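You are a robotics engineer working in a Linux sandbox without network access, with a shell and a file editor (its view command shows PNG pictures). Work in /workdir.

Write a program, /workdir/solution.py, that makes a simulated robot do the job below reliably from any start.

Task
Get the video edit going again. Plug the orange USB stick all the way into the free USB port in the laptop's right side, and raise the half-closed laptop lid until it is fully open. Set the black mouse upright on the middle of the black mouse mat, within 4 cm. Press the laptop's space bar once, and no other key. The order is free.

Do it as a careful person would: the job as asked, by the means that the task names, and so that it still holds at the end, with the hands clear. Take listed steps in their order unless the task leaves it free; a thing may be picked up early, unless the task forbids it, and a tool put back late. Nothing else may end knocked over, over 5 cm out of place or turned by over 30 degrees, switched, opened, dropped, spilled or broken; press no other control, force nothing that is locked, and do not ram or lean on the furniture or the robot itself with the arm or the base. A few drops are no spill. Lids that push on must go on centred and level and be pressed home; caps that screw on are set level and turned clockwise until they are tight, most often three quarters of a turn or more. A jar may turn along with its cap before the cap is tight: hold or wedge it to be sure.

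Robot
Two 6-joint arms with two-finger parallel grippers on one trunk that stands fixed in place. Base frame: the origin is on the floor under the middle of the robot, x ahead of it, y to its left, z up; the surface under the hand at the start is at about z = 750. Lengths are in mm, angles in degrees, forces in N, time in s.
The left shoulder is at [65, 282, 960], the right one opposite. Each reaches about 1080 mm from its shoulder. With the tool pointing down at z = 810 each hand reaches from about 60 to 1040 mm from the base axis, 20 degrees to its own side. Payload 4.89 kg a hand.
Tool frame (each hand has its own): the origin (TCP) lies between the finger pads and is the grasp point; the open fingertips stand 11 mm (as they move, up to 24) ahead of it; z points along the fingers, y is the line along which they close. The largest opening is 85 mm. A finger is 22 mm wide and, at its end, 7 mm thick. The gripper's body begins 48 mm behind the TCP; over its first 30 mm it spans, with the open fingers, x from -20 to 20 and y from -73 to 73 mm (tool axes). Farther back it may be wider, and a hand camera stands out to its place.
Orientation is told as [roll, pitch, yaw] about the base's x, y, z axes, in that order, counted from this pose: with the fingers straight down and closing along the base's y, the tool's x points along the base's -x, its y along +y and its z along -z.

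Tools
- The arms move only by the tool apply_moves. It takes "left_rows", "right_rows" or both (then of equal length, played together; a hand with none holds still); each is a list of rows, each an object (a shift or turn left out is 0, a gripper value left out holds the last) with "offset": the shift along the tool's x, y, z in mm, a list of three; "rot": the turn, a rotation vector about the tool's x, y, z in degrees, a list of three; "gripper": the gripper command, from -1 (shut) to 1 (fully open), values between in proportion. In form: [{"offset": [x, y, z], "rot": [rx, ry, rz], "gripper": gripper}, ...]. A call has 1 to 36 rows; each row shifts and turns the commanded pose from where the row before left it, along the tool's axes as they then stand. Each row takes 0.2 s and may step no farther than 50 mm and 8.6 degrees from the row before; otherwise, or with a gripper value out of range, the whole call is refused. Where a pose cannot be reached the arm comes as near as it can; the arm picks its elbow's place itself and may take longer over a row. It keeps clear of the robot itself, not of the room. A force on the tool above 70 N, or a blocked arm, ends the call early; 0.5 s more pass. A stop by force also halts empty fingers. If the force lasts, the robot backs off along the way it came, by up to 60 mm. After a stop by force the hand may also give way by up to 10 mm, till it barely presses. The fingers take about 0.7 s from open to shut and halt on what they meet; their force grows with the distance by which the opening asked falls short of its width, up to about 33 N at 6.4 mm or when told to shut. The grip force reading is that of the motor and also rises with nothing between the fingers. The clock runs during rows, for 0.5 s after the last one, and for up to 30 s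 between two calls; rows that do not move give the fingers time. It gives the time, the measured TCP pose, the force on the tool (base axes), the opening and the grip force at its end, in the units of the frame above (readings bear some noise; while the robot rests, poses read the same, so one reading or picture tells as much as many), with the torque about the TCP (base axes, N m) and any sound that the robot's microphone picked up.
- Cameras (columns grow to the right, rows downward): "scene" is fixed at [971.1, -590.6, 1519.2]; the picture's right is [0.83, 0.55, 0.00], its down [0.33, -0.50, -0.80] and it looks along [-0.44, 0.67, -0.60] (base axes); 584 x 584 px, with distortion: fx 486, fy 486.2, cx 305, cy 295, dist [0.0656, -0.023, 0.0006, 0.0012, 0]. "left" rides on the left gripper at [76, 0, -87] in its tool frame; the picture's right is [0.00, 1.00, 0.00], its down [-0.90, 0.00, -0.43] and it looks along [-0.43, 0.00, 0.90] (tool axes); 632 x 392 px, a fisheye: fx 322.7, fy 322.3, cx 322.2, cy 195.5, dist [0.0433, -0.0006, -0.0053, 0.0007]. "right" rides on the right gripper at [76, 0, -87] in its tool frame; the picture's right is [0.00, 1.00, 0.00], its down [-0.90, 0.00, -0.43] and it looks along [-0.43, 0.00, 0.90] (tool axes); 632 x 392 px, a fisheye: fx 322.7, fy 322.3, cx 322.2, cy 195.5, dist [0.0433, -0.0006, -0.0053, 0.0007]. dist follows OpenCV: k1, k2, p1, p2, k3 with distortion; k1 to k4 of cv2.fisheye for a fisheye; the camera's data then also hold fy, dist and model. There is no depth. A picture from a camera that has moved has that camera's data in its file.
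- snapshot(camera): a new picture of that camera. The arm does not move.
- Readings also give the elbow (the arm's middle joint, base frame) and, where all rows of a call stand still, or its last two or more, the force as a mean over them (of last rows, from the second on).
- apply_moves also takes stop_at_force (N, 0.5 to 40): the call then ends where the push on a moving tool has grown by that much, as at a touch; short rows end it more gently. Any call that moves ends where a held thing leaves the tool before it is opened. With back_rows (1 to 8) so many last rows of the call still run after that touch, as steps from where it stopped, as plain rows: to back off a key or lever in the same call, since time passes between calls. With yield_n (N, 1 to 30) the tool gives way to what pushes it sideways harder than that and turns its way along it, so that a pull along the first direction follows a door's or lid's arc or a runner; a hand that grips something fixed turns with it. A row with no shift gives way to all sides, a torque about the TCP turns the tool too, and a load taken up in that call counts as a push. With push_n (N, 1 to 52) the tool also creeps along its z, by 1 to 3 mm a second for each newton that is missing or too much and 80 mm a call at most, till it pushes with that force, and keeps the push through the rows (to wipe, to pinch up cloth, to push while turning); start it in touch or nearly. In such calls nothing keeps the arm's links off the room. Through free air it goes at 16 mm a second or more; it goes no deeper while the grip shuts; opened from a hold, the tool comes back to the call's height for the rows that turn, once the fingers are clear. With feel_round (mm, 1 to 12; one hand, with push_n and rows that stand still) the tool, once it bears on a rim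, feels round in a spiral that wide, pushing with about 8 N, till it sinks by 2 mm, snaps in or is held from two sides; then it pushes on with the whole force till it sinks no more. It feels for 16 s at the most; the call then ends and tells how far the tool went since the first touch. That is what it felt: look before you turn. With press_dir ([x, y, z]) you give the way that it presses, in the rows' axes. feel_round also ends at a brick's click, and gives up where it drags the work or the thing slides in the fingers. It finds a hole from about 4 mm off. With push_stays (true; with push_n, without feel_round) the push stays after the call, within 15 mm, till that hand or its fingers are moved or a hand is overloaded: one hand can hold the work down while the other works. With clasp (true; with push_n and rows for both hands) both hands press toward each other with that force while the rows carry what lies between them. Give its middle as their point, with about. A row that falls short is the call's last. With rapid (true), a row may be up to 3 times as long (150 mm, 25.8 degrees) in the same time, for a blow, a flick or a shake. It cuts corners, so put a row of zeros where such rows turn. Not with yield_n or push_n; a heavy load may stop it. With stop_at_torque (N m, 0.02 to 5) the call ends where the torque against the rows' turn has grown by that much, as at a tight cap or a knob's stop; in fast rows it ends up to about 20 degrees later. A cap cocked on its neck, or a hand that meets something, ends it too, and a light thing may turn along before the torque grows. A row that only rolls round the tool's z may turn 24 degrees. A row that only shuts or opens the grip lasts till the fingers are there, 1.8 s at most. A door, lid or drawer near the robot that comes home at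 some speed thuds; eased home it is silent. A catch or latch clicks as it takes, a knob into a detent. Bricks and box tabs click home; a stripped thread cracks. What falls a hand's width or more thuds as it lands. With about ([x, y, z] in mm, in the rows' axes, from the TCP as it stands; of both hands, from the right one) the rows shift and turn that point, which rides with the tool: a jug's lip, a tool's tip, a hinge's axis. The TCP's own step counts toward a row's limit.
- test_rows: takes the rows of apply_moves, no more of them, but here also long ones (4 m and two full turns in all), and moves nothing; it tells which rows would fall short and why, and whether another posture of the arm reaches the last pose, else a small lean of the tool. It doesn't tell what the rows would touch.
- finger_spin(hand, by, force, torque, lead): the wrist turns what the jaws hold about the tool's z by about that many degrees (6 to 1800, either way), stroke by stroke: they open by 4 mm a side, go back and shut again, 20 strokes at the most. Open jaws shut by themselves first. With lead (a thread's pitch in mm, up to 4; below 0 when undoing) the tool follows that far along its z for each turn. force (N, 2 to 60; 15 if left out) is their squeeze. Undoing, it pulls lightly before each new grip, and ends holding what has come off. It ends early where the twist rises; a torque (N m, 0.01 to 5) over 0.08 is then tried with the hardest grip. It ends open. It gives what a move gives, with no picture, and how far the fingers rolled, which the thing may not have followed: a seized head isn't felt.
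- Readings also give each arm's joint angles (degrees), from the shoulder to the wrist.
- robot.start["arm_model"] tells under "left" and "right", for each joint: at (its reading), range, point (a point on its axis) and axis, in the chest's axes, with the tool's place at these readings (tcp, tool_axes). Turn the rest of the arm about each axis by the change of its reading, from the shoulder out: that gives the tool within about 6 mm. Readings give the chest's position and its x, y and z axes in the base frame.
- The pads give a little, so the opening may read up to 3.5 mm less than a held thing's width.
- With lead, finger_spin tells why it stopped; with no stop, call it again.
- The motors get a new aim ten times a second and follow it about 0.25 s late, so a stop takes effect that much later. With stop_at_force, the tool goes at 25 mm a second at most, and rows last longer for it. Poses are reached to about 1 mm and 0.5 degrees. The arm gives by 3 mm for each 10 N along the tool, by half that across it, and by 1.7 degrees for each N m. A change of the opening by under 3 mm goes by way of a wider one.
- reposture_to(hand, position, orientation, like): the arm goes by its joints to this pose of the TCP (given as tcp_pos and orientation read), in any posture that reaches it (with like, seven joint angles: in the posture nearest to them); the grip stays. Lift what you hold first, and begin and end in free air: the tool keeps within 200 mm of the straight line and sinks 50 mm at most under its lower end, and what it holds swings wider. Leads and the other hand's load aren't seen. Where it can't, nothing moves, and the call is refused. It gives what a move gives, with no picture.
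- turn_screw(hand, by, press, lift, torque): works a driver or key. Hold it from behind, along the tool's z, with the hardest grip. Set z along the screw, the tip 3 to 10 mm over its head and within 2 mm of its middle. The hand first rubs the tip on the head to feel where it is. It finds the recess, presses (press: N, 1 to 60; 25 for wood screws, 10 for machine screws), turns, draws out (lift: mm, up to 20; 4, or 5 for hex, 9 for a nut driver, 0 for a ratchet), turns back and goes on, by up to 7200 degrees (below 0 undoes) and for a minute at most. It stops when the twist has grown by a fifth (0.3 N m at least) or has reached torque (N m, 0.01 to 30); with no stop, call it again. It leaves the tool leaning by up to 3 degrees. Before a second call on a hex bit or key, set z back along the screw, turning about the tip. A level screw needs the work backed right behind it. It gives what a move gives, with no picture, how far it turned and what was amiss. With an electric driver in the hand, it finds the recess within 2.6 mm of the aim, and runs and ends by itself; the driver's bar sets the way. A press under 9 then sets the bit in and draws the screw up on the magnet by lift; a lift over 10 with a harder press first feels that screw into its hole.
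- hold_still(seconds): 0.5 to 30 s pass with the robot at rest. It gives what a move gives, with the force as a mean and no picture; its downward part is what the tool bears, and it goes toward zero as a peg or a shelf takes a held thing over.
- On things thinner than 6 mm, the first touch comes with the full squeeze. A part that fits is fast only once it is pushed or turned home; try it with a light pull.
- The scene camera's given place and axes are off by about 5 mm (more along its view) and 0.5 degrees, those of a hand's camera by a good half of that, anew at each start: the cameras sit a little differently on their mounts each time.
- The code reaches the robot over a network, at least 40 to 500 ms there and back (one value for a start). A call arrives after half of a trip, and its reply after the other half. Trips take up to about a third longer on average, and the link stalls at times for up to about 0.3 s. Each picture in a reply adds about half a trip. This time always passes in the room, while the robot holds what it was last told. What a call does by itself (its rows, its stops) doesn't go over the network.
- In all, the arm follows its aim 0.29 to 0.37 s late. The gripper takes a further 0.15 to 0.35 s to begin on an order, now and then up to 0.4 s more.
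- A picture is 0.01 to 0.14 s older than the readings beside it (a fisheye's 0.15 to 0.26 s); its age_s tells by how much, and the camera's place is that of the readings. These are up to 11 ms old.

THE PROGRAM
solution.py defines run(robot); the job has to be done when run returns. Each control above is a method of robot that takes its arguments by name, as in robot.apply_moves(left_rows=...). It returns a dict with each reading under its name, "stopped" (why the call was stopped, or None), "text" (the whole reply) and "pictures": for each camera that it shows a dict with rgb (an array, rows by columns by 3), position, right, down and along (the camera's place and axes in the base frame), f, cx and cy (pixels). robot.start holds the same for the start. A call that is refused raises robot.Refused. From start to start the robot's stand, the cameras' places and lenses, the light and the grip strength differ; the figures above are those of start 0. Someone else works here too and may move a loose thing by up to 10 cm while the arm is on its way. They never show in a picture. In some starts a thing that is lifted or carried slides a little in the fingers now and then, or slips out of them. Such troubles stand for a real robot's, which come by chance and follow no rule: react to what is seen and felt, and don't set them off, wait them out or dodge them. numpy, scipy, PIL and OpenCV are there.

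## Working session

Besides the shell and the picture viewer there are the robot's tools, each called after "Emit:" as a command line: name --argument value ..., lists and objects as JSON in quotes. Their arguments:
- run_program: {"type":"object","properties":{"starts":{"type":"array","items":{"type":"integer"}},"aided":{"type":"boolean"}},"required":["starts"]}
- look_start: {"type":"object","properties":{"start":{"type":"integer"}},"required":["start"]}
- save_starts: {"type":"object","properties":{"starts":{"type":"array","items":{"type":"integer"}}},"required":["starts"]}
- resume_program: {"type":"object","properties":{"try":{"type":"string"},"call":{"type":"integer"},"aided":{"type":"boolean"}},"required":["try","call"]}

Start 0 reads:
clock: 0.0
left_tcp_pos: [473.9, 299.8, 1185.9]
left_orientation: [0.0, 0.0, 0.0]
left_force: [-0.6, -0.1, -0.6]
left_ft_torque: [-0.02, -0.03, -0.03]
left_gripper_width: 85.0
left_gripper_force: 0.1
left_joint angles: [-1.9, -10.8, 0.0, 93.4, 82.6, 90.0, -1.9]
left_elbow: [-18.1, 410.4, 1378.7]
right_tcp_pos: [462.6, -105.0, 1210.5]
right_orientation: [0.0, 0.0, 0.0]
right_force: [0.3, -0.5, -0.5]
right_ft_torque: [0.01, 0.0, -0.02]
right_gripper_width: 85.2
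right_gripper_force: 0.1
right_joint angles: [22.9, 1.0, 0.0, 79.1, 80.1, 90.0, 22.9]
right_elbow: [64.7, -410.4, 1385.1]
chest position: [0.1, -0.1, 960.0]
chest axes: [[1.0, -0.0002, 0.0], [0.0002, 1.0, 0.0], [0.0, 0.0, 1.0]]
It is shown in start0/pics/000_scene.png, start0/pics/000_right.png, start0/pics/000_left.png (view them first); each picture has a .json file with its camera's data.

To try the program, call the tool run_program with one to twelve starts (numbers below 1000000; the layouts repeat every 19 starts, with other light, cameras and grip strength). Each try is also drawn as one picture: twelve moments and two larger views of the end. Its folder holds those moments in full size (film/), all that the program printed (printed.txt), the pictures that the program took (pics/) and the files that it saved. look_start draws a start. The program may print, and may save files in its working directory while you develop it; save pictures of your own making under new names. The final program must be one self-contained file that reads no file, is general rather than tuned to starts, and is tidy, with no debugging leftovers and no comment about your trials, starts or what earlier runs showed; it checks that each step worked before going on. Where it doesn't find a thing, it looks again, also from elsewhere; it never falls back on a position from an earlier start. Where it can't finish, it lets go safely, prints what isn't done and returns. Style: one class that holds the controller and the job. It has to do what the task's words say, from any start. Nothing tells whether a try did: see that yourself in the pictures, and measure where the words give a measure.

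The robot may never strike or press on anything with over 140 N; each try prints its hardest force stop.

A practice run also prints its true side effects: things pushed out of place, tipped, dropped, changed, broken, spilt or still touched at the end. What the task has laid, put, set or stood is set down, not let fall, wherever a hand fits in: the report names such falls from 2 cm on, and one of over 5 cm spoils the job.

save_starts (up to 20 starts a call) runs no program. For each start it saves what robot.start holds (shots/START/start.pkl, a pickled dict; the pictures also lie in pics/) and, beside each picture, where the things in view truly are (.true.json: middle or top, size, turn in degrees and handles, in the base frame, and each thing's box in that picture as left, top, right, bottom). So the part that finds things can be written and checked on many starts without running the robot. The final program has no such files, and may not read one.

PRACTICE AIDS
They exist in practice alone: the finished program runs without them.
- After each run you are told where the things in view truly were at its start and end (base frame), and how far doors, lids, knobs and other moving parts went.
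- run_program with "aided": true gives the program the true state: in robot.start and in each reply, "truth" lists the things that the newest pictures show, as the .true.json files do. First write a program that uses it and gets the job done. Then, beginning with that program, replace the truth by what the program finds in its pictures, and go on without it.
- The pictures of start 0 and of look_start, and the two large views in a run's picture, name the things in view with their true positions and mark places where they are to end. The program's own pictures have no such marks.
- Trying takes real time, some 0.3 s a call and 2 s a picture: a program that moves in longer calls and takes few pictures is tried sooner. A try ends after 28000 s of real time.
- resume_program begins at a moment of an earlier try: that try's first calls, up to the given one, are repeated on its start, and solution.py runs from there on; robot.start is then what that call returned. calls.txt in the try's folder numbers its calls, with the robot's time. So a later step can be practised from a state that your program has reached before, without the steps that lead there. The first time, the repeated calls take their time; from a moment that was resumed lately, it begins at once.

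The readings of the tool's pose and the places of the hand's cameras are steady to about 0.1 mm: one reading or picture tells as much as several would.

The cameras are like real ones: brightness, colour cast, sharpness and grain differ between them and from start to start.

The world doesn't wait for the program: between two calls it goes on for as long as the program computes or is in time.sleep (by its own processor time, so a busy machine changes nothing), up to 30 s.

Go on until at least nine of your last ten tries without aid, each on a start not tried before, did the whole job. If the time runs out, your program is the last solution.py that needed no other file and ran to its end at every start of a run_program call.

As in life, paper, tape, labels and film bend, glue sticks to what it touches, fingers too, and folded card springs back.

```bash
cd /workdir; ls -laR . | head -50; cat start0/pics/*.json; nproc; free -g; python3 -c "import cv2, scipy, numpy; print(cv2.__version__, scipy.__version__, numpy.__version__)"; pip list 2>/dev/null
```

```text
.:
total 16
drwxr-xr-x  4 agent agent 4096 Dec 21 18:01 .
drwxr-xr-x 22 root  root  4096 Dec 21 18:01 ..
drwxr-xr-x  2 agent agent 4096 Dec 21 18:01 pics
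drwxr-xr-x  3 agent agent 4096 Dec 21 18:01 start0

./pics:
total 8
drwxr-xr-x 2 agent agent 4096 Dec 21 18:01 .
drwxr-xr-x 4 agent agent 4096 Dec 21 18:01 ..

./start0:
total 12
drwxr-xr-x 3 agent agent 4096 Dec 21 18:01 .
drwxr-xr-x 4 agent agent 4096 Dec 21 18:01 ..
drwxr-xr-x 2 agent agent 4096 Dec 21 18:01 pics

./start0/pics:
total 1020
drwxr-xr-x 2 agent agent   4096 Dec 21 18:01 .
drwxr-xr-x 3 agent agent   4096 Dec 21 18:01 ..
-rw-r--r-- 1 agent agent    267 Jan  1  1970 000_left.json
-rw-r--r-- 1 agent agent 305974 Jan  1  1970 000_left.png
-rw-r--r-- 1 agent agent    271 Jan  1  1970 000_right.json
-rw-r--r-- 1 agent agent 304287 Jan  1  1970 000_right.png
-rw-r--r-- 1 agent agent    271 Jan  1  1970 000_scene.json
-rw-r--r-- 1 agent agent 407857 Jan  1  1970 000_scene.png
{"position": [397.2, 298.9, 1272.7], "right": [0.0015, 1.0, 0.0008], "down": [0.9036, -0.0018, 0.4284], "along": [0.4284, 0.0, -0.9036], "f": 322.7, "cx": 322.2, "cy": 195.5, "fy": 322.3, "dist": [0.0433, -0.0006, -0.0053, 0.0007], "model": "fisheye", "age_s": 0.243}{"position": [385.7, -104.9, 1297.8], "right": [0.0013, 1.0, 0.0007], "down": [0.9034, -0.0015, 0.4288], "along": [0.4288, 0.0001, -0.9034], "f": 322.7, "cx": 322.2, "cy": 195.5, "fy": 322.3, "dist": [0.0433, -0.0006, -0.0053, 0.0007], "model": "fisheye", "age_s": 0.196}{"position": [971.1, -590.6, 1519.2], "right": [0.834, 0.5518, 0.0], "down": [0.329, -0.4973, -0.8028], "along": [-0.4429, 0.6695, -0.5963], "f": 486.0, "cx": 305.0, "cy": 295.0, "fy": 486.2, "dist": [0.0656, -0.023, 0.0006, 0.0012, 0], "model": "radial", "age_s": 0.042}2
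               total        used        free      shared  buff/cache   available
Mem:               3           0           3           0           0           3
Swap:              0           0           0
4.12.0 1.16.1 2.3.5
```

View /workdir/start0/pics/000_scene.png

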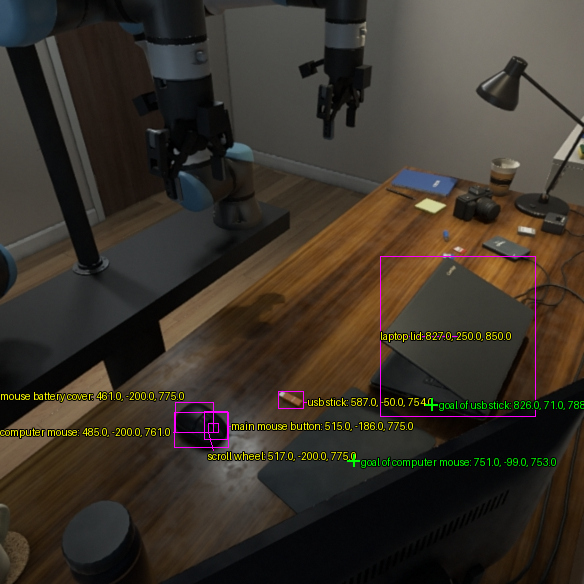

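View /workdir/start0/pics/000_right.png

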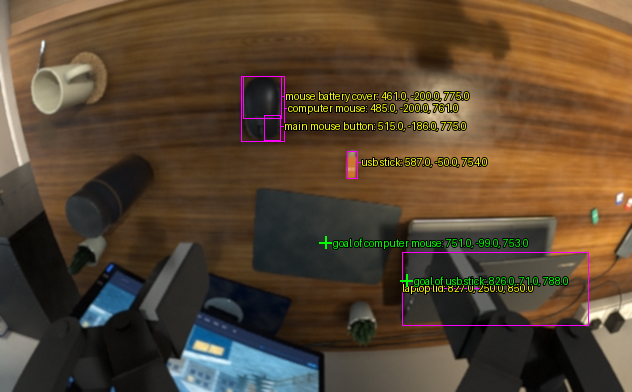

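View /workdir/start0/pics/000_left.png

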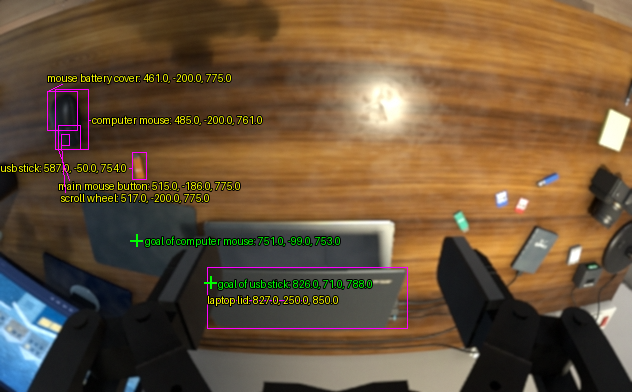

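Emit:
save_starts --starts '[0,1,2,3,4,5,6,7,8,9,10,11,12,13,14,15,16,17,18]'

```text
shots/0: start.pkl, pics/000_scene.true.json, pics/000_right.true.json, pics/000_left.true.json
shots/1: start.pkl, pics/000_scene.true.json, pics/000_right.true.json, pics/000_left.true.json
shots/2: start.pkl, pics/000_scene.true.json, pics/000_right.true.json, pics/000_left.true.json
shots/3: start.pkl, pics/000_scene.true.json, pics/000_right.true.json, pics/000_left.true.json
shots/4: start.pkl, pics/000_scene.true.json, pics/000_right.true.json, pics/000_left.true.json
shots/5: start.pkl, pics/000_scene.true.json, pics/000_right.true.json, pics/000_left.true.json
shots/6: start.pkl, pics/000_scene.true.json, pics/000_right.true.json, pics/000_left.true.json
shots/7: start.pkl, pics/000_scene.true.json, pics/000_right.true.json, pics/000_left.true.json
shots/8: start.pkl, pics/000_scene.true.json, pics/000_right.true.json, pics/000_left.true.json
shots/9: start.pkl, pics/000_scene.true.json, pics/000_right.true.json, pics/000_left.true.json
shots/10: start.pkl, pics/000_scene.true.json, pics/000_right.true.json, pics/000_left.true.json
shots/11: start.pkl, pics/000_scene.true.json, pics/000_right.true.json, pics/000_left.true.json
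shots/12: start.pkl, pics/000_scene.true.json, pics/000_right.true.json, pics/000_left.true.json
shots/13: start.pkl, pics/000_scene.true.json, pics/000_right.true.json, pics/000_left.true.json
shots/14: start.pkl, pics/000_scene.true.json, pics/000_right.true.json, pics/000_left.true.json
shots/15: start.pkl, pics/000_scene.true.json, pics/000_right.true.json, pics/000_left.true.json
shots/16: start.pkl, pics/000_scene.true.json, pics/000_right.true.json, pics/000_left.true.json
shots/17: start.pkl, pics/000_scene.true.json, pics/000_right.true.json, pics/000_left.true.json
shots/18: start.pkl, pics/000_scene.true.json, pics/000_right.true.json, pics/000_left.true.json
```

```bash
cd /workdir; ls -R shots/0; cat shots/0/pics/000_scene.true.json; echo; python3 -c "
import pickle
s=pickle.load(open('shots/0/start.pkl','rb'))
for k,v in s.items():
    if k=='pictures':
        for c,p in v.items(): print(c,{a:(b if a!='rgb' else b.shape) for a,b in p.items()})
    else: print(k,repr(v))
"
```

```text
shots/0:
pics
start.pkl

shots/0/pics:
000_left.json
000_left.png
000_left.true.json
000_right.json
000_right.png
000_right.true.json
000_scene.json
000_scene.png
000_scene.true.json
{"time_s": 0.0, "things": [{"name": "usb stick", "centre": [587.0, -50.0, 754.0], "size": [17.0, 8.0, 51.0], "yaw": 90.0, "tilt": 90, "foot_top_z": [750.0, 758.0], "box": [278, 391, 303, 408]}, {"name": "laptop lid", "centre": [827.0, 250.0, 850.0], "handles": [[712.0, 250.0, 888.0]], "moves": "turns", "axis": [0.0, 1.0, 0.0], "pivot": [926.0, 250.0, 809.0], "now": 30.0, "shut_open": [0.0, 108.0], "box": [380, 256, 535, 416]}, {"name": "computer mouse", "centre": [485.0, -200.0, 761.0], "size": [67.0, 110.0, 22.0], "yaw": -90.0, "tilt": 0, "foot_top_z": [750.0, 772.0], "box": [174, 412, 228, 447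]}, {"name": "mouse mat", "top": [751.0, -99.0, 753.0], "size": [250.0, 170.0], "yaw": -99.0}, {"name": "mouse battery cover", "centre": [461.0, -200.0, 775.0], "size": [61.0, 60.0, 31.0], "yaw": -90.0, "tilt": 0, "foot_top_z": [759.0, 791.0], "box": [175, 402, 213, 432]}, {"name": "main mouse button", "centre": [515.0, -186.0, 775.0], "handles": [[515.0, -181.0, 779.0]], "moves": "slides", "axis": [0.0, 0.0, -1.0], "now": -0.0, "shut_open": [0.0, 1.0], "box": [204, 411, 227, 439]}, {"name": "scroll wheel", "centre": [517.0, -200.0, 775.0], "handles": [[517.0, -200.0, 786.0]], "moves": "turns", "axis": [0.0, 1.0, 0.0], "pivot": [517.0, -200.0, 775.0], "now": -0.0, "shut_open": [0.0, 360.0], "box": [208, 423, 218, 432]}]}
stopped None
text 'clock: 0.0\nleft_tcp_pos: [473.9, 299.8, 1185.9]\nleft_orientation: [0.0, 0.0, 0.0]\nleft_force: [-0.6, -0.1, -0.6]\nleft_ft_torque: [-0.02, -0.03, -0.03]\nleft_gripper_width: 85.0\nleft_gripper_force: 0.1\nleft_joint angles: [-1.9, -10.8, 0.0, 93.4, 82.6, 90.0, -1.9]\nleft_elbow: [-18.1, 410.4, 1378.7]\nright_tcp_pos: [462.6, -105.0, 1210.5]\nright_orientation: [0.0, 0.0, 0.0]\nright_force: [0.3, -0.5, -0.5]\nright_ft_torque: [0.01, 0.0, -0.02]\nright_gripper_width: 85.2\nright_gripper_force: 0.1\nright_joint angles: [22.9, 1.0, 0.0, 79.1, 80.1, 90.0, 22.9]\nright_elbow: [64.7, -410.4, 1385.1]\nchest position: [0.1, -0.1, 960.0]\nchest axes: [[1.0, -0.0002, 0.0], [0.0002, 1.0, 0.0], [0.0, 0.0, 1.0]]'
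clock 0.0
left_tcp_pos [473.9, 299.8, 1185.9]
left_orientation [0.0, 0.0, 0.0]
left_force [-0.6, -0.1, -0.6]
left_ft_torque [-0.02, -0.03, -0.03]
left_gripper_width 85.0
left_gripper_force 0.1
left_joint angles [-1.9, -10.8, 0.0, 93.4, 82.6, 90.0, -1.9]
left_elbow [-18.1, 410.4, 1378.7]
right_tcp_pos [462.6, -105.0, 1210.5]
right_orientation [0.0, 0.0, 0.0]
right_force [0.3, -0.5, -0.5]
right_ft_torque [0.01, 0.0, -0.02]
right_gripper_width 85.2
right_gripper_force 0.1
right_joint angles [22.9, 1.0, 0.0, 79.1, 80.1, 90.0, 22.9]
right_elbow [64.7, -410.4, 1385.1]
chest position [0.1, -0.1, 960.0]
chest axes [[1.0, -0.0002, 0.0], [0.0002, 1.0, 0.0], [0.0, 0.0, 1.0]]
scene {'position': array([ 971.1, -590.6, 1519.2]), 'right': array([0.834 , 0.5518, 0.    ]), 'down': array([ 0.329 , -0.4973, -0.8028]), 'along': array([-0.4429,  0.6695, -0.5963]), 'f': 486.0, 'cx': 305.0, 'cy': 295.0, 'fy': 486.2, 'dist': array([ 0.0656, -0.023 ,  0.0006,  0.0012,  0.    ]), 'model': 'radial', 'age_s': 0.042, 'rgb': (584, 584, 3)}
right {'position': array([ 385.7, -104.9, 1297.8]), 'right': array([1.3e-03, 1.0e+00, 7.0e-04]), 'down': array([ 0.9034, -0.0015,  0.4288]), 'along': array([ 4.288e-01,  1.000e-04, -9.034e-01]), 'f': 322.7, 'cx': 322.2, 'cy': 195.5, 'fy': 322.3, 'dist': array([ 0.0433, -0.0006, -0.0053,  0.0007]), 'model': 'fisheye', 'age_s': 0.196, 'rgb': (392, 632, 3)}
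left {'position': array([ 397.2,  298.9, 1272.7]), 'right': array([1.5e-03, 1.0e+00, 8.0e-04]), 'down': array([ 0.9036, -0.0018,  0.4284]), 'along': array([ 0.4284,  0.    , -0.9036]), 'f': 322.7, 'cx': 322.2, 'cy': 195.5, 'fy': 322.3, 'dist': array([ 0.0433, -0.0006, -0.0053,  0.0007]), 'model': 'fisheye', 'age_s': 0.243, 'rgb': (392, 632, 3)}
arm_model {'left': {'at': [-1.93, -10.77, 0.0, 93.39, 82.62, 90.0, -1.94], 'range': [[-170.0, 170.0], [-95.0, 112.0], [0.0, 0.0], [2.0, 164.0], [-66.0, 273.0], [-170.0, 170.0], [-175.0, 175.0]], 'point': [[60.0, 420.0, 0.0], [64.7, 282.1, 0.0], [64.7, 282.1, 0.0], [-19.1, 410.3, 417.5], [369.4, 423.4, 467.9], [373.7, 296.5, 467.9], [473.6, 299.9, 367.9]], 'axis': [[0.0, 0.0, -1.0], [-0.0337, 0.9994, 0.0], [0.0, 0.0, 0.0], [-0.0337, 0.9994, 0.0], [0.0337, -0.9994, 0.0], [0.9994, 0.0337, 0.0], [0.0, 0.0, 1.0]], 'slides': [False, False, False, False, False, False, False], 'tcp': [473.6, 299.9, 225.8], 'tool_axes': [[-1.0, 0.0002, 0.0], [0.0002, 1.0, 0.0], [0.0, 0.0, -1.0]]}, 'right': {'at': [22.86, 0.97, 0.0, 79.09, 80.08, 90.01, 22.86], 'range': [[-170.0, 170.0], [-95.0, 112.0], [0.0, 0.0], [2.0, 164.0], [-66.0, 273.0], [-170.0, 170.0], [-175.0, 175.0]], 'point': [[60.0, -420.0, 0.0], [6.4, -292.8, 0.0], [6.4, -292.8, 0.0], [63.9, -410.8, 424.9], [419.7, -260.8, 492.6], [370.4, -143.7, 492.6], [462.6, -104.9, 392.6]], 'axis': [[0.0, 0.0, 1.0], [-0.3884, 0.9215, 0.0], [0.0, 0.0, 0.0], [-0.3884, 0.9215, 0.0], [0.3884, -0.9215, 0.0], [-0.9215, -0.3884, -0.0004], [0.0004, 0.0, -1.0]], 'slides': [False, False, False, False, False, False, False], 'tcp': [462.6, -104.9, 250.6], 'tool_axes': [[-1.0, 0.0, -0.0004], [0.0, 1.0, 0.0], [0.0004, 0.0, -1.0]]}}
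```

```bash
cd /workdir; cat > mont.py <<'E'
import pickle, numpy as np, cv2
for cam,cols in (('scene',3),('right',3),('left',3)):
    ims=[]
    for i in range(19):
        s=pickle.load(open(f'shots/{i}/start.pkl','rb'))
        im=s['pictures'][cam]['rgb'][:,:,::-1].copy()
        cv2.putText(im,str(i),(10,30),0,1,(0,255,0),2)
        ims.append(im)
    H=max(i.shape[0] for i in ims); W=max(i.shape[1] for i in ims)
    print(cam,[i.shape for i in ims])
    ims=[np.pad(i,((0,H-i.shape[0]),(0,W-i.shape[1]),(0,0))) for i in ims]
    per=6 if cam=='scene' else 9
    for k in range(0,19,per):
        g=ims[k:k+per]
        while len(g)%cols: g.append(np.zeros_like(ims[0]))
        cv2.imwrite(f'/tmp/m_{cam}_{k//per}.png',np.vstack([np.hstack(g[j:j+cols]) for j in range(0,len(g),cols)]))
E
python3 mont.py
```

```text
scene [(584, 584, 3), (584, 584, 3), (584, 584, 3), (584, 584, 3), (584, 584, 3), (584, 584, 3), (584, 584, 3), (584, 584, 3), (584, 584, 3), (584, 584, 3), (584, 584, 3), (584, 584, 3), (584, 584, 3), (584, 584, 3), (584, 584, 3), (584, 584, 3), (584, 584, 3), (584, 584, 3), (584, 584, 3)]
right [(392, 632, 3), (392, 632, 3), (392, 632, 3), (392, 632, 3), (392, 632, 3), (392, 632, 3), (392, 632, 3), (392, 632, 3), (392, 632, 3), (392, 632, 3), (392, 632, 3), (392, 632, 3), (392, 632, 3), (392, 632, 3), (392, 632, 3), (392, 632, 3), (392, 632, 3), (392, 632, 3), (392, 632, 3)]
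left [(392, 632, 3), (392, 632, 3), (392, 632, 3), (392, 632, 3), (392, 632, 3), (392, 632, 3), (392, 632, 3), (392, 632, 3), (392, 632, 3), (392, 632, 3), (392, 632, 3), (392, 632, 3), (392, 632, 3), (392, 632, 3), (392, 632, 3), (392, 632, 3), (392, 632, 3), (392, 632, 3), (392, 632, 3)]
```

View /tmp/m_right_0.png

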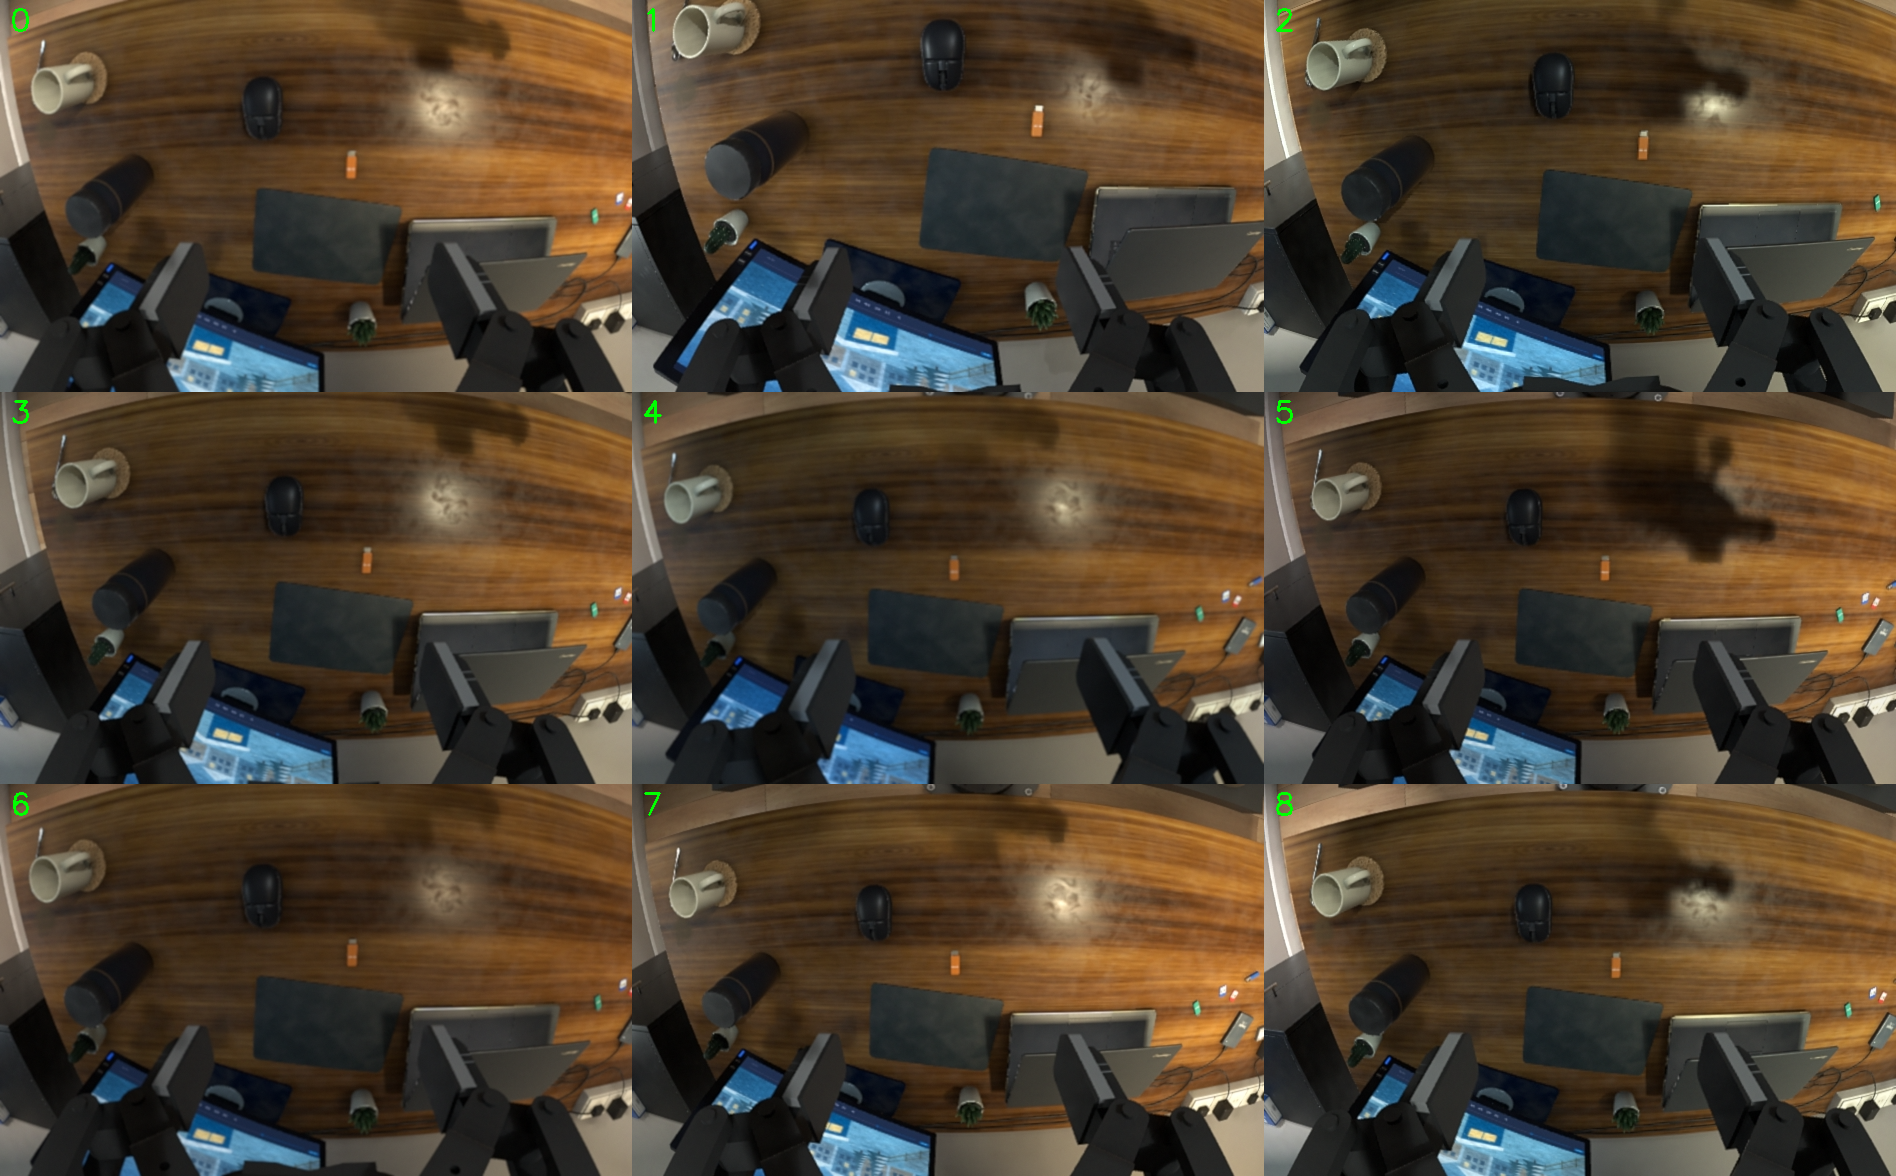

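View /tmp/m_right_1.png

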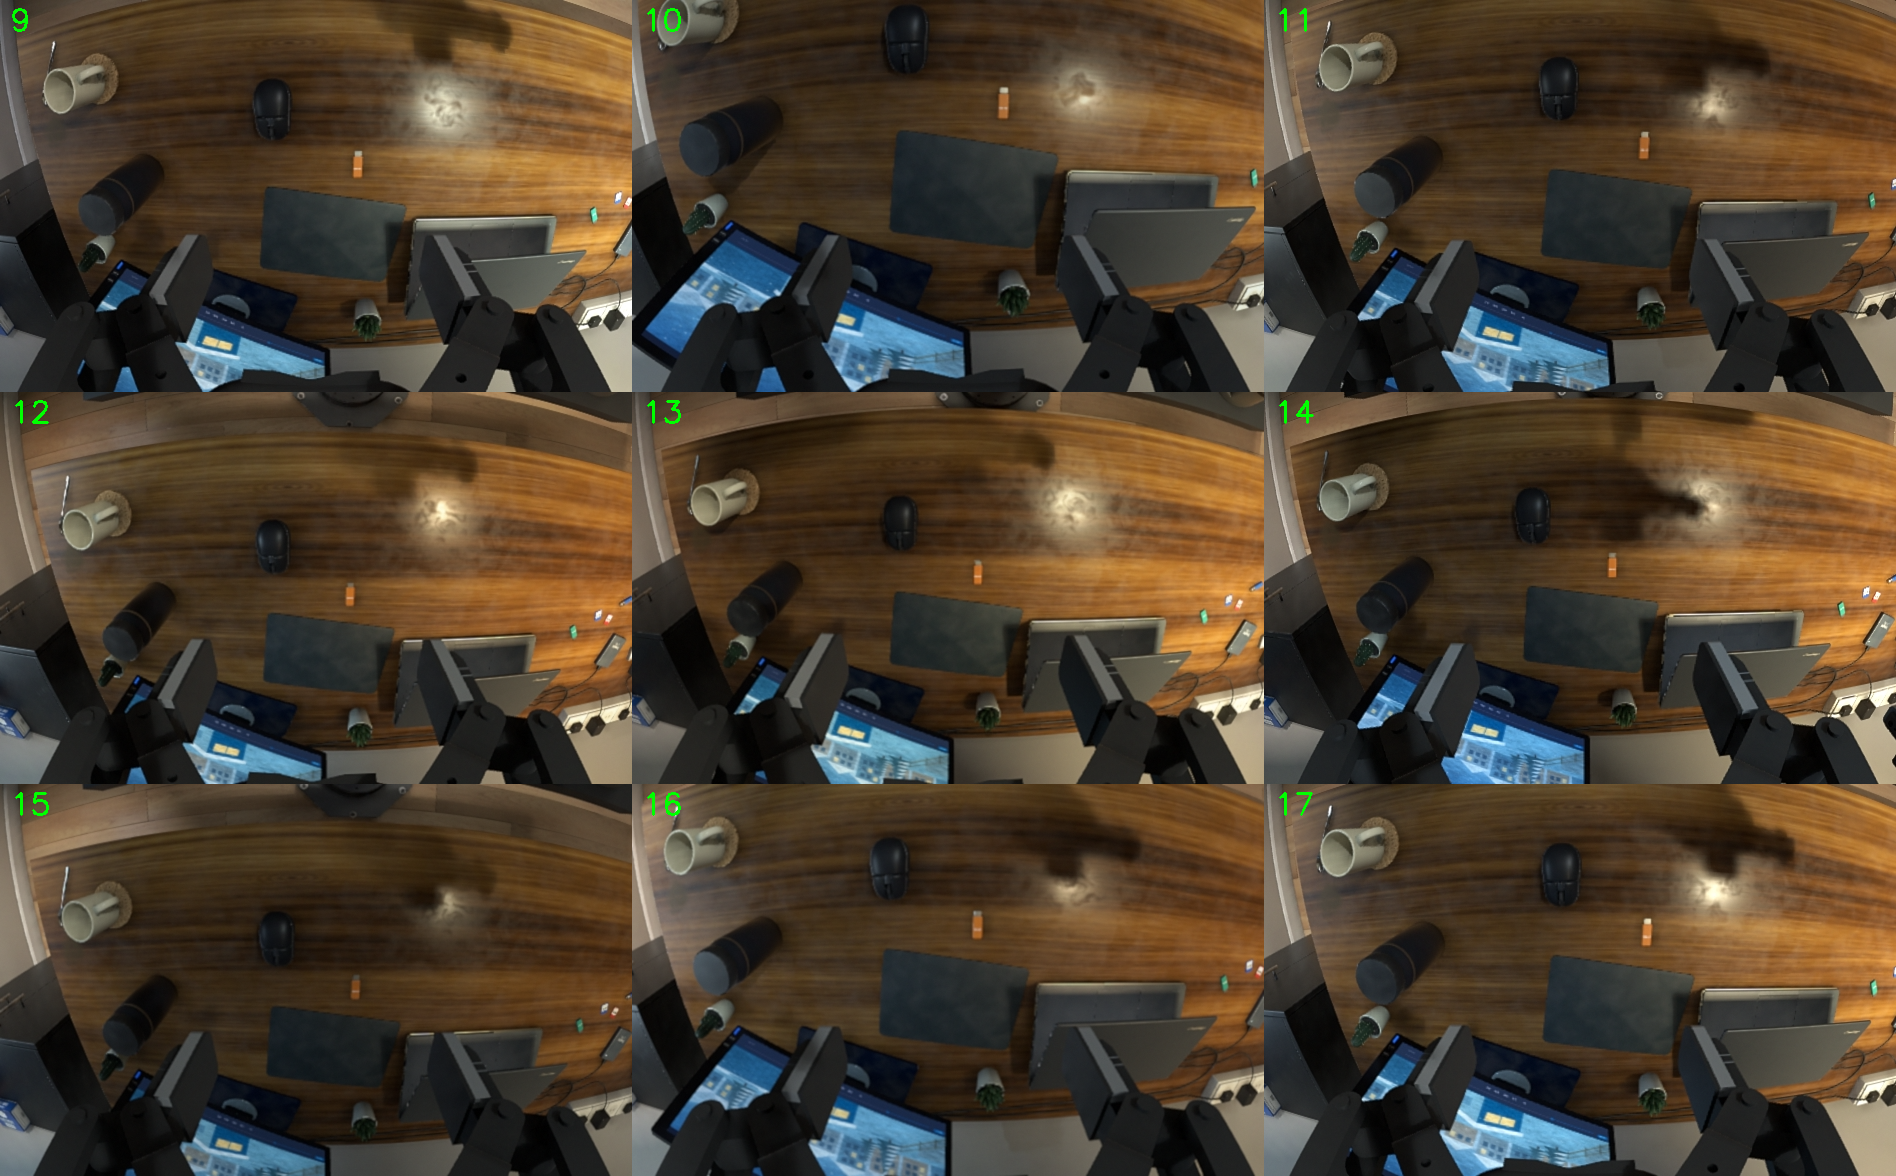

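View /tmp/m_scene_0.png

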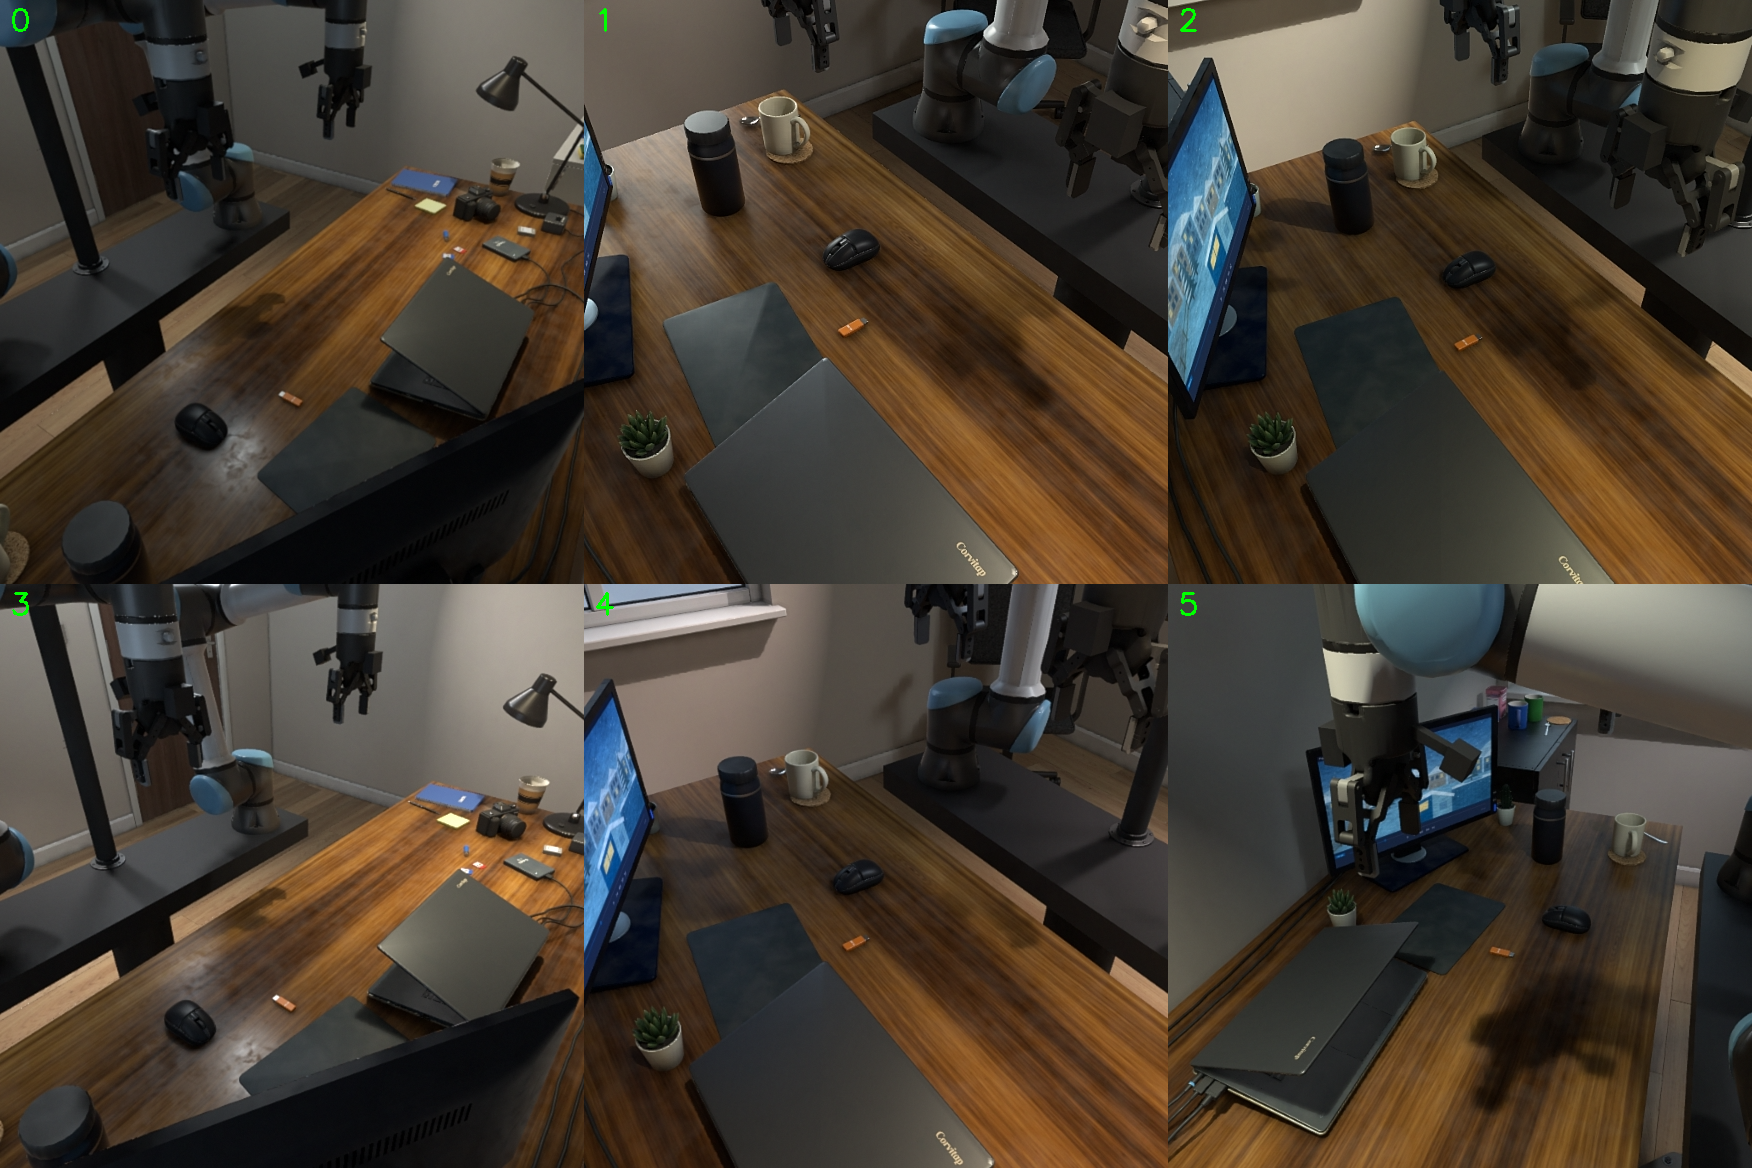

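```bash
cd /workdir; cat > tr.py <<'E'
import json,pickle,numpy as np
for i in range(19):
    T={}
    for c in ('scene','right','left'):
        for t in json.load(open(f'shots/{i}/pics/000_{c}.true.json'))['things']: T[t['name']]=t
    s=pickle.load(open(f'shots/{i}/start.pkl','rb'))
    print(i,'L',s['left_tcp_pos'],'R',s['right_tcp_pos'],s['right_orientation'],'chest',s['chest position'],'cam',s['pictures']['scene']['position'], s['pictures']['right']['f'])
    for n in ('usb stick','computer mouse','mouse mat','laptop lid'):
        t=T.get(n)
        if t: print('    ',n,{k:v for k,v in t.items() if k not in('name','box','moves')})
    print('     other',[n for n in T if n not in ('usb stick','computer mouse','mouse mat','laptop lid','mouse battery cover','main mouse button','scroll wheel')])
E
python3 tr.py | sed "s/'//g; s/\.0\b//g"
```

```text
0 L [473.9, 299.8, 1185.9] R [462.6, -105, 1210.5] [0, 0, 0] chest [0.1, -0.1, 960] cam [ 971.1 -590.6 1519.2] 322.7
     usb stick {centre: [587, -50, 754], size: [17, 8, 51], yaw: 90, tilt: 90, foot_top_z: [750, 758]}
     computer mouse {centre: [485, -200, 761], size: [67, 110, 22], yaw: -90, tilt: 0, foot_top_z: [750, 772]}
     mouse mat {top: [751, -99, 753], size: [250, 170], yaw: -99}
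     laptop lid {centre: [827, 250, 850], handles: [[712, 250, 888]], axis: [0, 1, 0], pivot: [926, 250, 809], now: 30, shut_open: [0, 108]}
     other []
1 L [492.1, 268.5, 1208.9] R [509, -235, 1166.7] [0, 0, 0] chest [0, -0, 960] cam [ 953.5  527.8 1594.4] 322.7
     usb stick {centre: [537, -100, 754], size: [17, 8, 51], yaw: 90, tilt: 90, foot_top_z: [750, 758]}
     computer mouse {centre: [435, -250, 761], size: [67, 110, 22], yaw: -90, tilt: 0, foot_top_z: [750, 772]}
     mouse mat {top: [701, -149, 753], size: [250, 170], yaw: -99}
     laptop lid {centre: [777, 200, 850], handles: [[662, 200, 888]], axis: [0, 1, 0], pivot: [876, 200, 809], now: 30, shut_open: [0, 108]}
     other [flask lid, menu mouse button, monitor screen, coffee flask]
2 L [506, 241.2, 1193.8] R [451.1, -147.5, 1196.3] [0, -0.1, 0] chest [-0.1, 0.1, 959.9] cam [ 937.3  555.  1571.2] 322.7
     usb stick {centre: [537, -50, 754], size: [17, 8, 51], yaw: 90, tilt: 90, foot_top_z: [750, 758]}
     computer mouse {centre: [435, -200, 761], size: [67, 110, 22], yaw: -90, tilt: 0, foot_top_z: [750, 772]}
     mouse mat {top: [701, -99, 753], size: [250, 170], yaw: -99}
     laptop lid {centre: [777, 250, 850], handles: [[662, 250, 888]], axis: [0, 1, 0], pivot: [876, 250, 809], now: 30, shut_open: [0, 108]}
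     other [menu mouse button, flask lid]
3 L [457.1, 324.4, 1219.2] R [453.7, -137.8, 1231.2] [0, 0, 0] chest [0, 0.1, 959.9] cam [1047.1 -556.5 1493.7] 322.7
     usb stick {centre: [587, -50, 754], size: [17, 8, 51], yaw: 90, tilt: 90, foot_top_z: [750, 758]}
     computer mouse {centre: [485, -200, 761], size: [67, 110, 22], yaw: -90, tilt: 0, foot_top_z: [750, 772]}
     mouse mat {top: [751, -99, 753], size: [250, 170], yaw: -99}
     laptop lid {centre: [827, 250, 850], handles: [[712, 250, 888]], axis: [0, 1, 0], pivot: [926, 250, 809], now: 30, shut_open: [0, 108]}
     other []
4 L [423.8, 212.9, 1258.9] R [376, -96.1, 1251.2] [0, 0, 0] chest [-0, 0.1, 959.8] cam [ 938.9  569.2 1523.6] 322.7
     usb stick {centre: [537, -100, 754], size: [17, 8, 51], yaw: 90, tilt: 90, foot_top_z: [750, 758]}
     computer mouse {centre: [435, -250, 761], size: [67, 110, 22], yaw: -90, tilt: 0, foot_top_z: [750, 772]}
     mouse mat {top: [701, -149, 753], size: [250, 170], yaw: -99}
     laptop lid {centre: [777, 200, 850], handles: [[662, 200, 888]], axis: [0, 1, 0], pivot: [876, 200, 809], now: 30, shut_open: [0, 108]}
     other []
5 L [528.9, 362.3, 1232.5] R [378.7, -84.7, 1251] [0, 0, 0] chest [-0.1, 0.1, 960] cam [ 269.3  794.7 1507.1] 322.7
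     usb stick {centre: [537, -50, 754], size: [17, 8, 51], yaw: 90, tilt: 90, foot_top_z: [750, 758]}
     computer mouse {centre: [435, -200, 761], size: [67, 110, 22], yaw: -90, tilt: 0, foot_top_z: [750, 772]}
     mouse mat {top: [701, -99, 753], size: [250, 170], yaw: -99}
     laptop lid {centre: [777, 250, 850], handles: [[662, 250, 888]], axis: [0, 1, 0], pivot: [876, 250, 809], now: 30, shut_open: [0, 108]}
     other []
6 L [473, 300.9, 1251.9] R [462.8, -104.8, 1193.4] [0, 0, 0] chest [0.1, -0.1, 960.1] cam [ 912.9 -591.7 1566. ] 322.7
     usb stick {centre: [587, -50, 754], size: [17, 8, 51], yaw: 90, tilt: 90, foot_top_z: [750, 758]}
     computer mouse {centre: [485, -200, 761], size: [67, 110, 22], yaw: -90, tilt: 0, foot_top_z: [750, 772]}
     mouse mat {top: [751, -99, 753], size: [250, 170], yaw: -99}
     laptop lid {centre: [827, 250, 850], handles: [[712, 250, 888]], axis: [0, 1, 0], pivot: [926, 250, 809], now: 30, shut_open: [0, 108]}
     other [menu mouse button]
7 L [419.3, 221.4, 1253.6] R [373.5, -104.6, 1254.1] [0, 0, 0] chest [0.1, 0.1, 960.1] cam [ 911.5 -448.7 1699.9] 322.7
     usb stick {centre: [537, -100, 754], size: [17, 8, 51], yaw: 90, tilt: 90, foot_top_z: [750, 758]}
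     computer mouse {centre: [435, -250, 761], size: [67, 110, 22], yaw: -90, tilt: 0, foot_top_z: [750, 772]}
     mouse mat {top: [701, -149, 753], size: [250, 170], yaw: -99}
     laptop lid {centre: [777, 200, 850], handles: [[662, 200, 888]], axis: [0, 1, 0], pivot: [876, 200, 809], now: 30, shut_open: [0, 108]}
     other []
8 L [484.2, 282.6, 1253.7] R [372.6, -108.5, 1238.8] [0, 0, 0] chest [-0.1, -0, 960] cam [ 867.7 -470.4 1675.4] 322.7
     usb stick {centre: [537, -50, 754], size: [17, 8, 51], yaw: 90, tilt: 90, foot_top_z: [750, 758]}
     computer mouse {centre: [435, -200, 761], size: [67, 110, 22], yaw: -90, tilt: 0, foot_top_z: [750, 772]}
     mouse mat {top: [701, -99, 753], size: [250, 170], yaw: -99}
     laptop lid {centre: [777, 250, 850], handles: [[662, 250, 888]], axis: [0, 1, 0], pivot: [876, 250, 809], now: 30, shut_open: [0, 108]}
     other []
9 L [467.5, 309, 1219.1] R [459.1, -118.1, 1219.4] [0, 0, 0] chest [-0, -0, 960] cam [ 876.4 -593.4 1575.3] 322.7
     usb stick {centre: [587, -50, 754], size: [17, 8, 51], yaw: 90, tilt: 90, foot_top_z: [750, 758]}
     computer mouse {centre: [485, -200, 761], size: [67, 110, 22], yaw: -90, tilt: 0, foot_top_z: [750, 772]}
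     mouse mat {top: [751, -99, 753], size: [250, 170], yaw: -99}
     laptop lid {centre: [827, 250, 850], handles: [[712, 250, 888]], axis: [0, 1, 0], pivot: [926, 250, 809], now: 30, shut_open: [0, 108]}
     other []
10 L [418.9, 223, 1262.6] R [531.1, -179, 1180.1] [0, 0, 0] chest [-0, 0.1, 960.1] cam [ 902.8 -537.  1651.4] 322.7
     usb stick {centre: [537, -100, 754], size: [17, 8, 51], yaw: 90, tilt: 90, foot_top_z: [750, 758]}
     computer mouse {centre: [435, -250, 761], size: [67, 110, 22], yaw: -90, tilt: 0, foot_top_z: [750, 772]}
     mouse mat {top: [701, -149, 753], size: [250, 170], yaw: -99}
     laptop lid {centre: [777, 200, 850], handles: [[662, 200, 888]], axis: [0, 1, 0], pivot: [876, 200, 809], now: 30, shut_open: [0, 108]}
     other [menu mouse button, flask lid, monitor screen]
11 L [480, 289.5, 1247.5] R [447.5, -157.6, 1223.1] [0, -0.1, 0] chest [0.1, -0, 960] cam [ 976.1  624.9 1502.8] 322.7
     usb stick {centre: [537, -50, 754], size: [17, 8, 51], yaw: 90, tilt: 90, foot_top_z: [750, 758]}
     computer mouse {centre: [435, -200, 761], size: [67, 110, 22], yaw: -90, tilt: 0, foot_top_z: [750, 772]}
     mouse mat {top: [701, -99, 753], size: [250, 170], yaw: -99}
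     laptop lid {centre: [777, 250, 850], handles: [[662, 250, 888]], axis: [0, 1, 0], pivot: [876, 250, 809], now: 30, shut_open: [0, 108]}
     other [flask lid]
12 L [474, 299.5, 1267.1] R [372.8, -108, 1252] [0, 0, 0] chest [-0.2, 0, 960] cam [ 894.6  763.5 1447.4] 322.7
     usb stick {centre: [587, -50, 754], size: [17, 8, 51], yaw: 90, tilt: 90, foot_top_z: [750, 758]}
     computer mouse {centre: [485, -200, 761], size: [67, 110, 22], yaw: -90, tilt: 0, foot_top_z: [750, 772]}
     mouse mat {top: [751, -99, 753], size: [250, 170], yaw: -99}
     laptop lid {centre: [827, 250, 850], handles: [[712, 250, 888]], axis: [0, 1, 0], pivot: [926, 250, 809], now: 30, shut_open: [0, 108]}
     other []
13 L [437.2, 183.2, 1258.9] R [358, -149.6, 1269.7] [0.2, 0, 0] chest [0, -0.1, 960] cam [ 778.6  695.7 1463.5] 322.7
     usb stick {centre: [537, -100, 754], size: [17, 8, 51], yaw: 90, tilt: 90, foot_top_z: [750, 758]}
     computer mouse {centre: [435, -250, 761], size: [67, 110, 22], yaw: -90, tilt: 0, foot_top_z: [750, 772]}
     mouse mat {top: [701, -149, 753], size: [250, 170], yaw: -99}
     laptop lid {centre: [777, 200, 850], handles: [[662, 200, 888]], axis: [0, 1, 0], pivot: [876, 200, 809], now: 30, shut_open: [0, 108]}
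     other []
14 L [505.5, 242.7, 1216.6] R [374.5, -101.8, 1265.2] [0, 0, 0] chest [-0.1, -0.1, 960] cam [ 240.2  683.5 1530.6] 322.7
     usb stick {centre: [537, -50, 754], size: [17, 8, 51], yaw: 90, tilt: 90, foot_top_z: [750, 758]}
     computer mouse {centre: [435, -200, 761], size: [67, 110, 22], yaw: -90, tilt: 0, foot_top_z: [750, 772]}
     mouse mat {top: [701, -99, 753], size: [250, 170], yaw: -99}
     laptop lid {centre: [777, 250, 850], handles: [[662, 250, 888]], axis: [0, 1, 0], pivot: [876, 250, 809], now: 30, shut_open: [0, 108]}
     other []
15 L [479.3, 290.8, 1185.2] R [371.3, -113.1, 1244.1] [0, 0, 0] chest [-0, 0, 960] cam [ 998.4 -538.3 1558. ] 322.7
     usb stick {centre: [587, -50, 754], size: [17, 8, 51], yaw: 90, tilt: 90, foot_top_z: [750, 758]}
     computer mouse {centre: [485, -200, 761], size: [67, 110, 22], yaw: -90, tilt: 0, foot_top_z: [750, 772]}
     mouse mat {top: [751, -99, 753], size: [250, 170], yaw: -99}
     laptop lid {centre: [827, 250, 850], handles: [[712, 250, 888]], axis: [0, 1, 0], pivot: [926, 250, 809], now: 30, shut_open: [0, 108]}
     other []
16 L [484.9, 280.9, 1238.8] R [452.1, -142.8, 1226.5] [0, 0, 0] chest [0.2, 0.1, 959.9] cam [ 961.9  787.4 1881.5] 322.7
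     usb stick {centre: [537, -100, 754], size: [17, 8, 51], yaw: 90, tilt: 90, foot_top_z: [750, 758]}
     computer mouse {centre: [435, -250, 761], size: [67, 110, 22], yaw: -90, tilt: 0, foot_top_z: [750, 772]}
     mouse mat {top: [701, -149, 753], size: [250, 170], yaw: -99}
     laptop lid {centre: [777, 200, 850], handles: [[662, 200, 888]], axis: [0, 1, 0], pivot: [876, 200, 809], now: 30, shut_open: [0, 108]}
     other []
17 L [468.9, 307, 1207.7] R [445.5, -163.1, 1214.8] [0, -0.1, 0] chest [0.1, 0.1, 960] cam [ 638.5  805.2 1461.9] 322.7
     usb stick {centre: [537, -50, 754], size: [17, 8, 51], yaw: 90, tilt: 90, foot_top_z: [750, 758]}
     computer mouse {centre: [435, -200, 761], size: [67, 110, 22], yaw: -90, tilt: 0, foot_top_z: [750, 772]}
     mouse mat {top: [701, -99, 753], size: [250, 170], yaw: -99}
     laptop lid {centre: [777, 250, 850], handles: [[662, 250, 888]], axis: [0, 1, 0], pivot: [876, 250, 809], now: 30, shut_open: [0, 108]}
     other [flask lid, menu mouse button]
18 L [418.9, 222.3, 1257.3] R [525.5, -194.5, 1193.5] [0, 0, 0] chest [0, 0.1, 959.9] cam [ 749.6  610.  1647.2] 322.7
     usb stick {centre: [587, -50, 754], size: [17, 8, 51], yaw: 90, tilt: 90, foot_top_z: [750, 758]}
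     computer mouse {centre: [485, -200, 761], size: [67, 110, 22], yaw: -90, tilt: 0, foot_top_z: [750, 772]}
     mouse mat {top: [751, -99, 753], size: [250, 170], yaw: -99}
     laptop lid {centre: [827, 250, 850], handles: [[712, 250, 888]], axis: [0, 1, 0], pivot: [926, 250, 809], now: 30, shut_open: [0, 108]}
     other [flask lid, menu mouse button]
```

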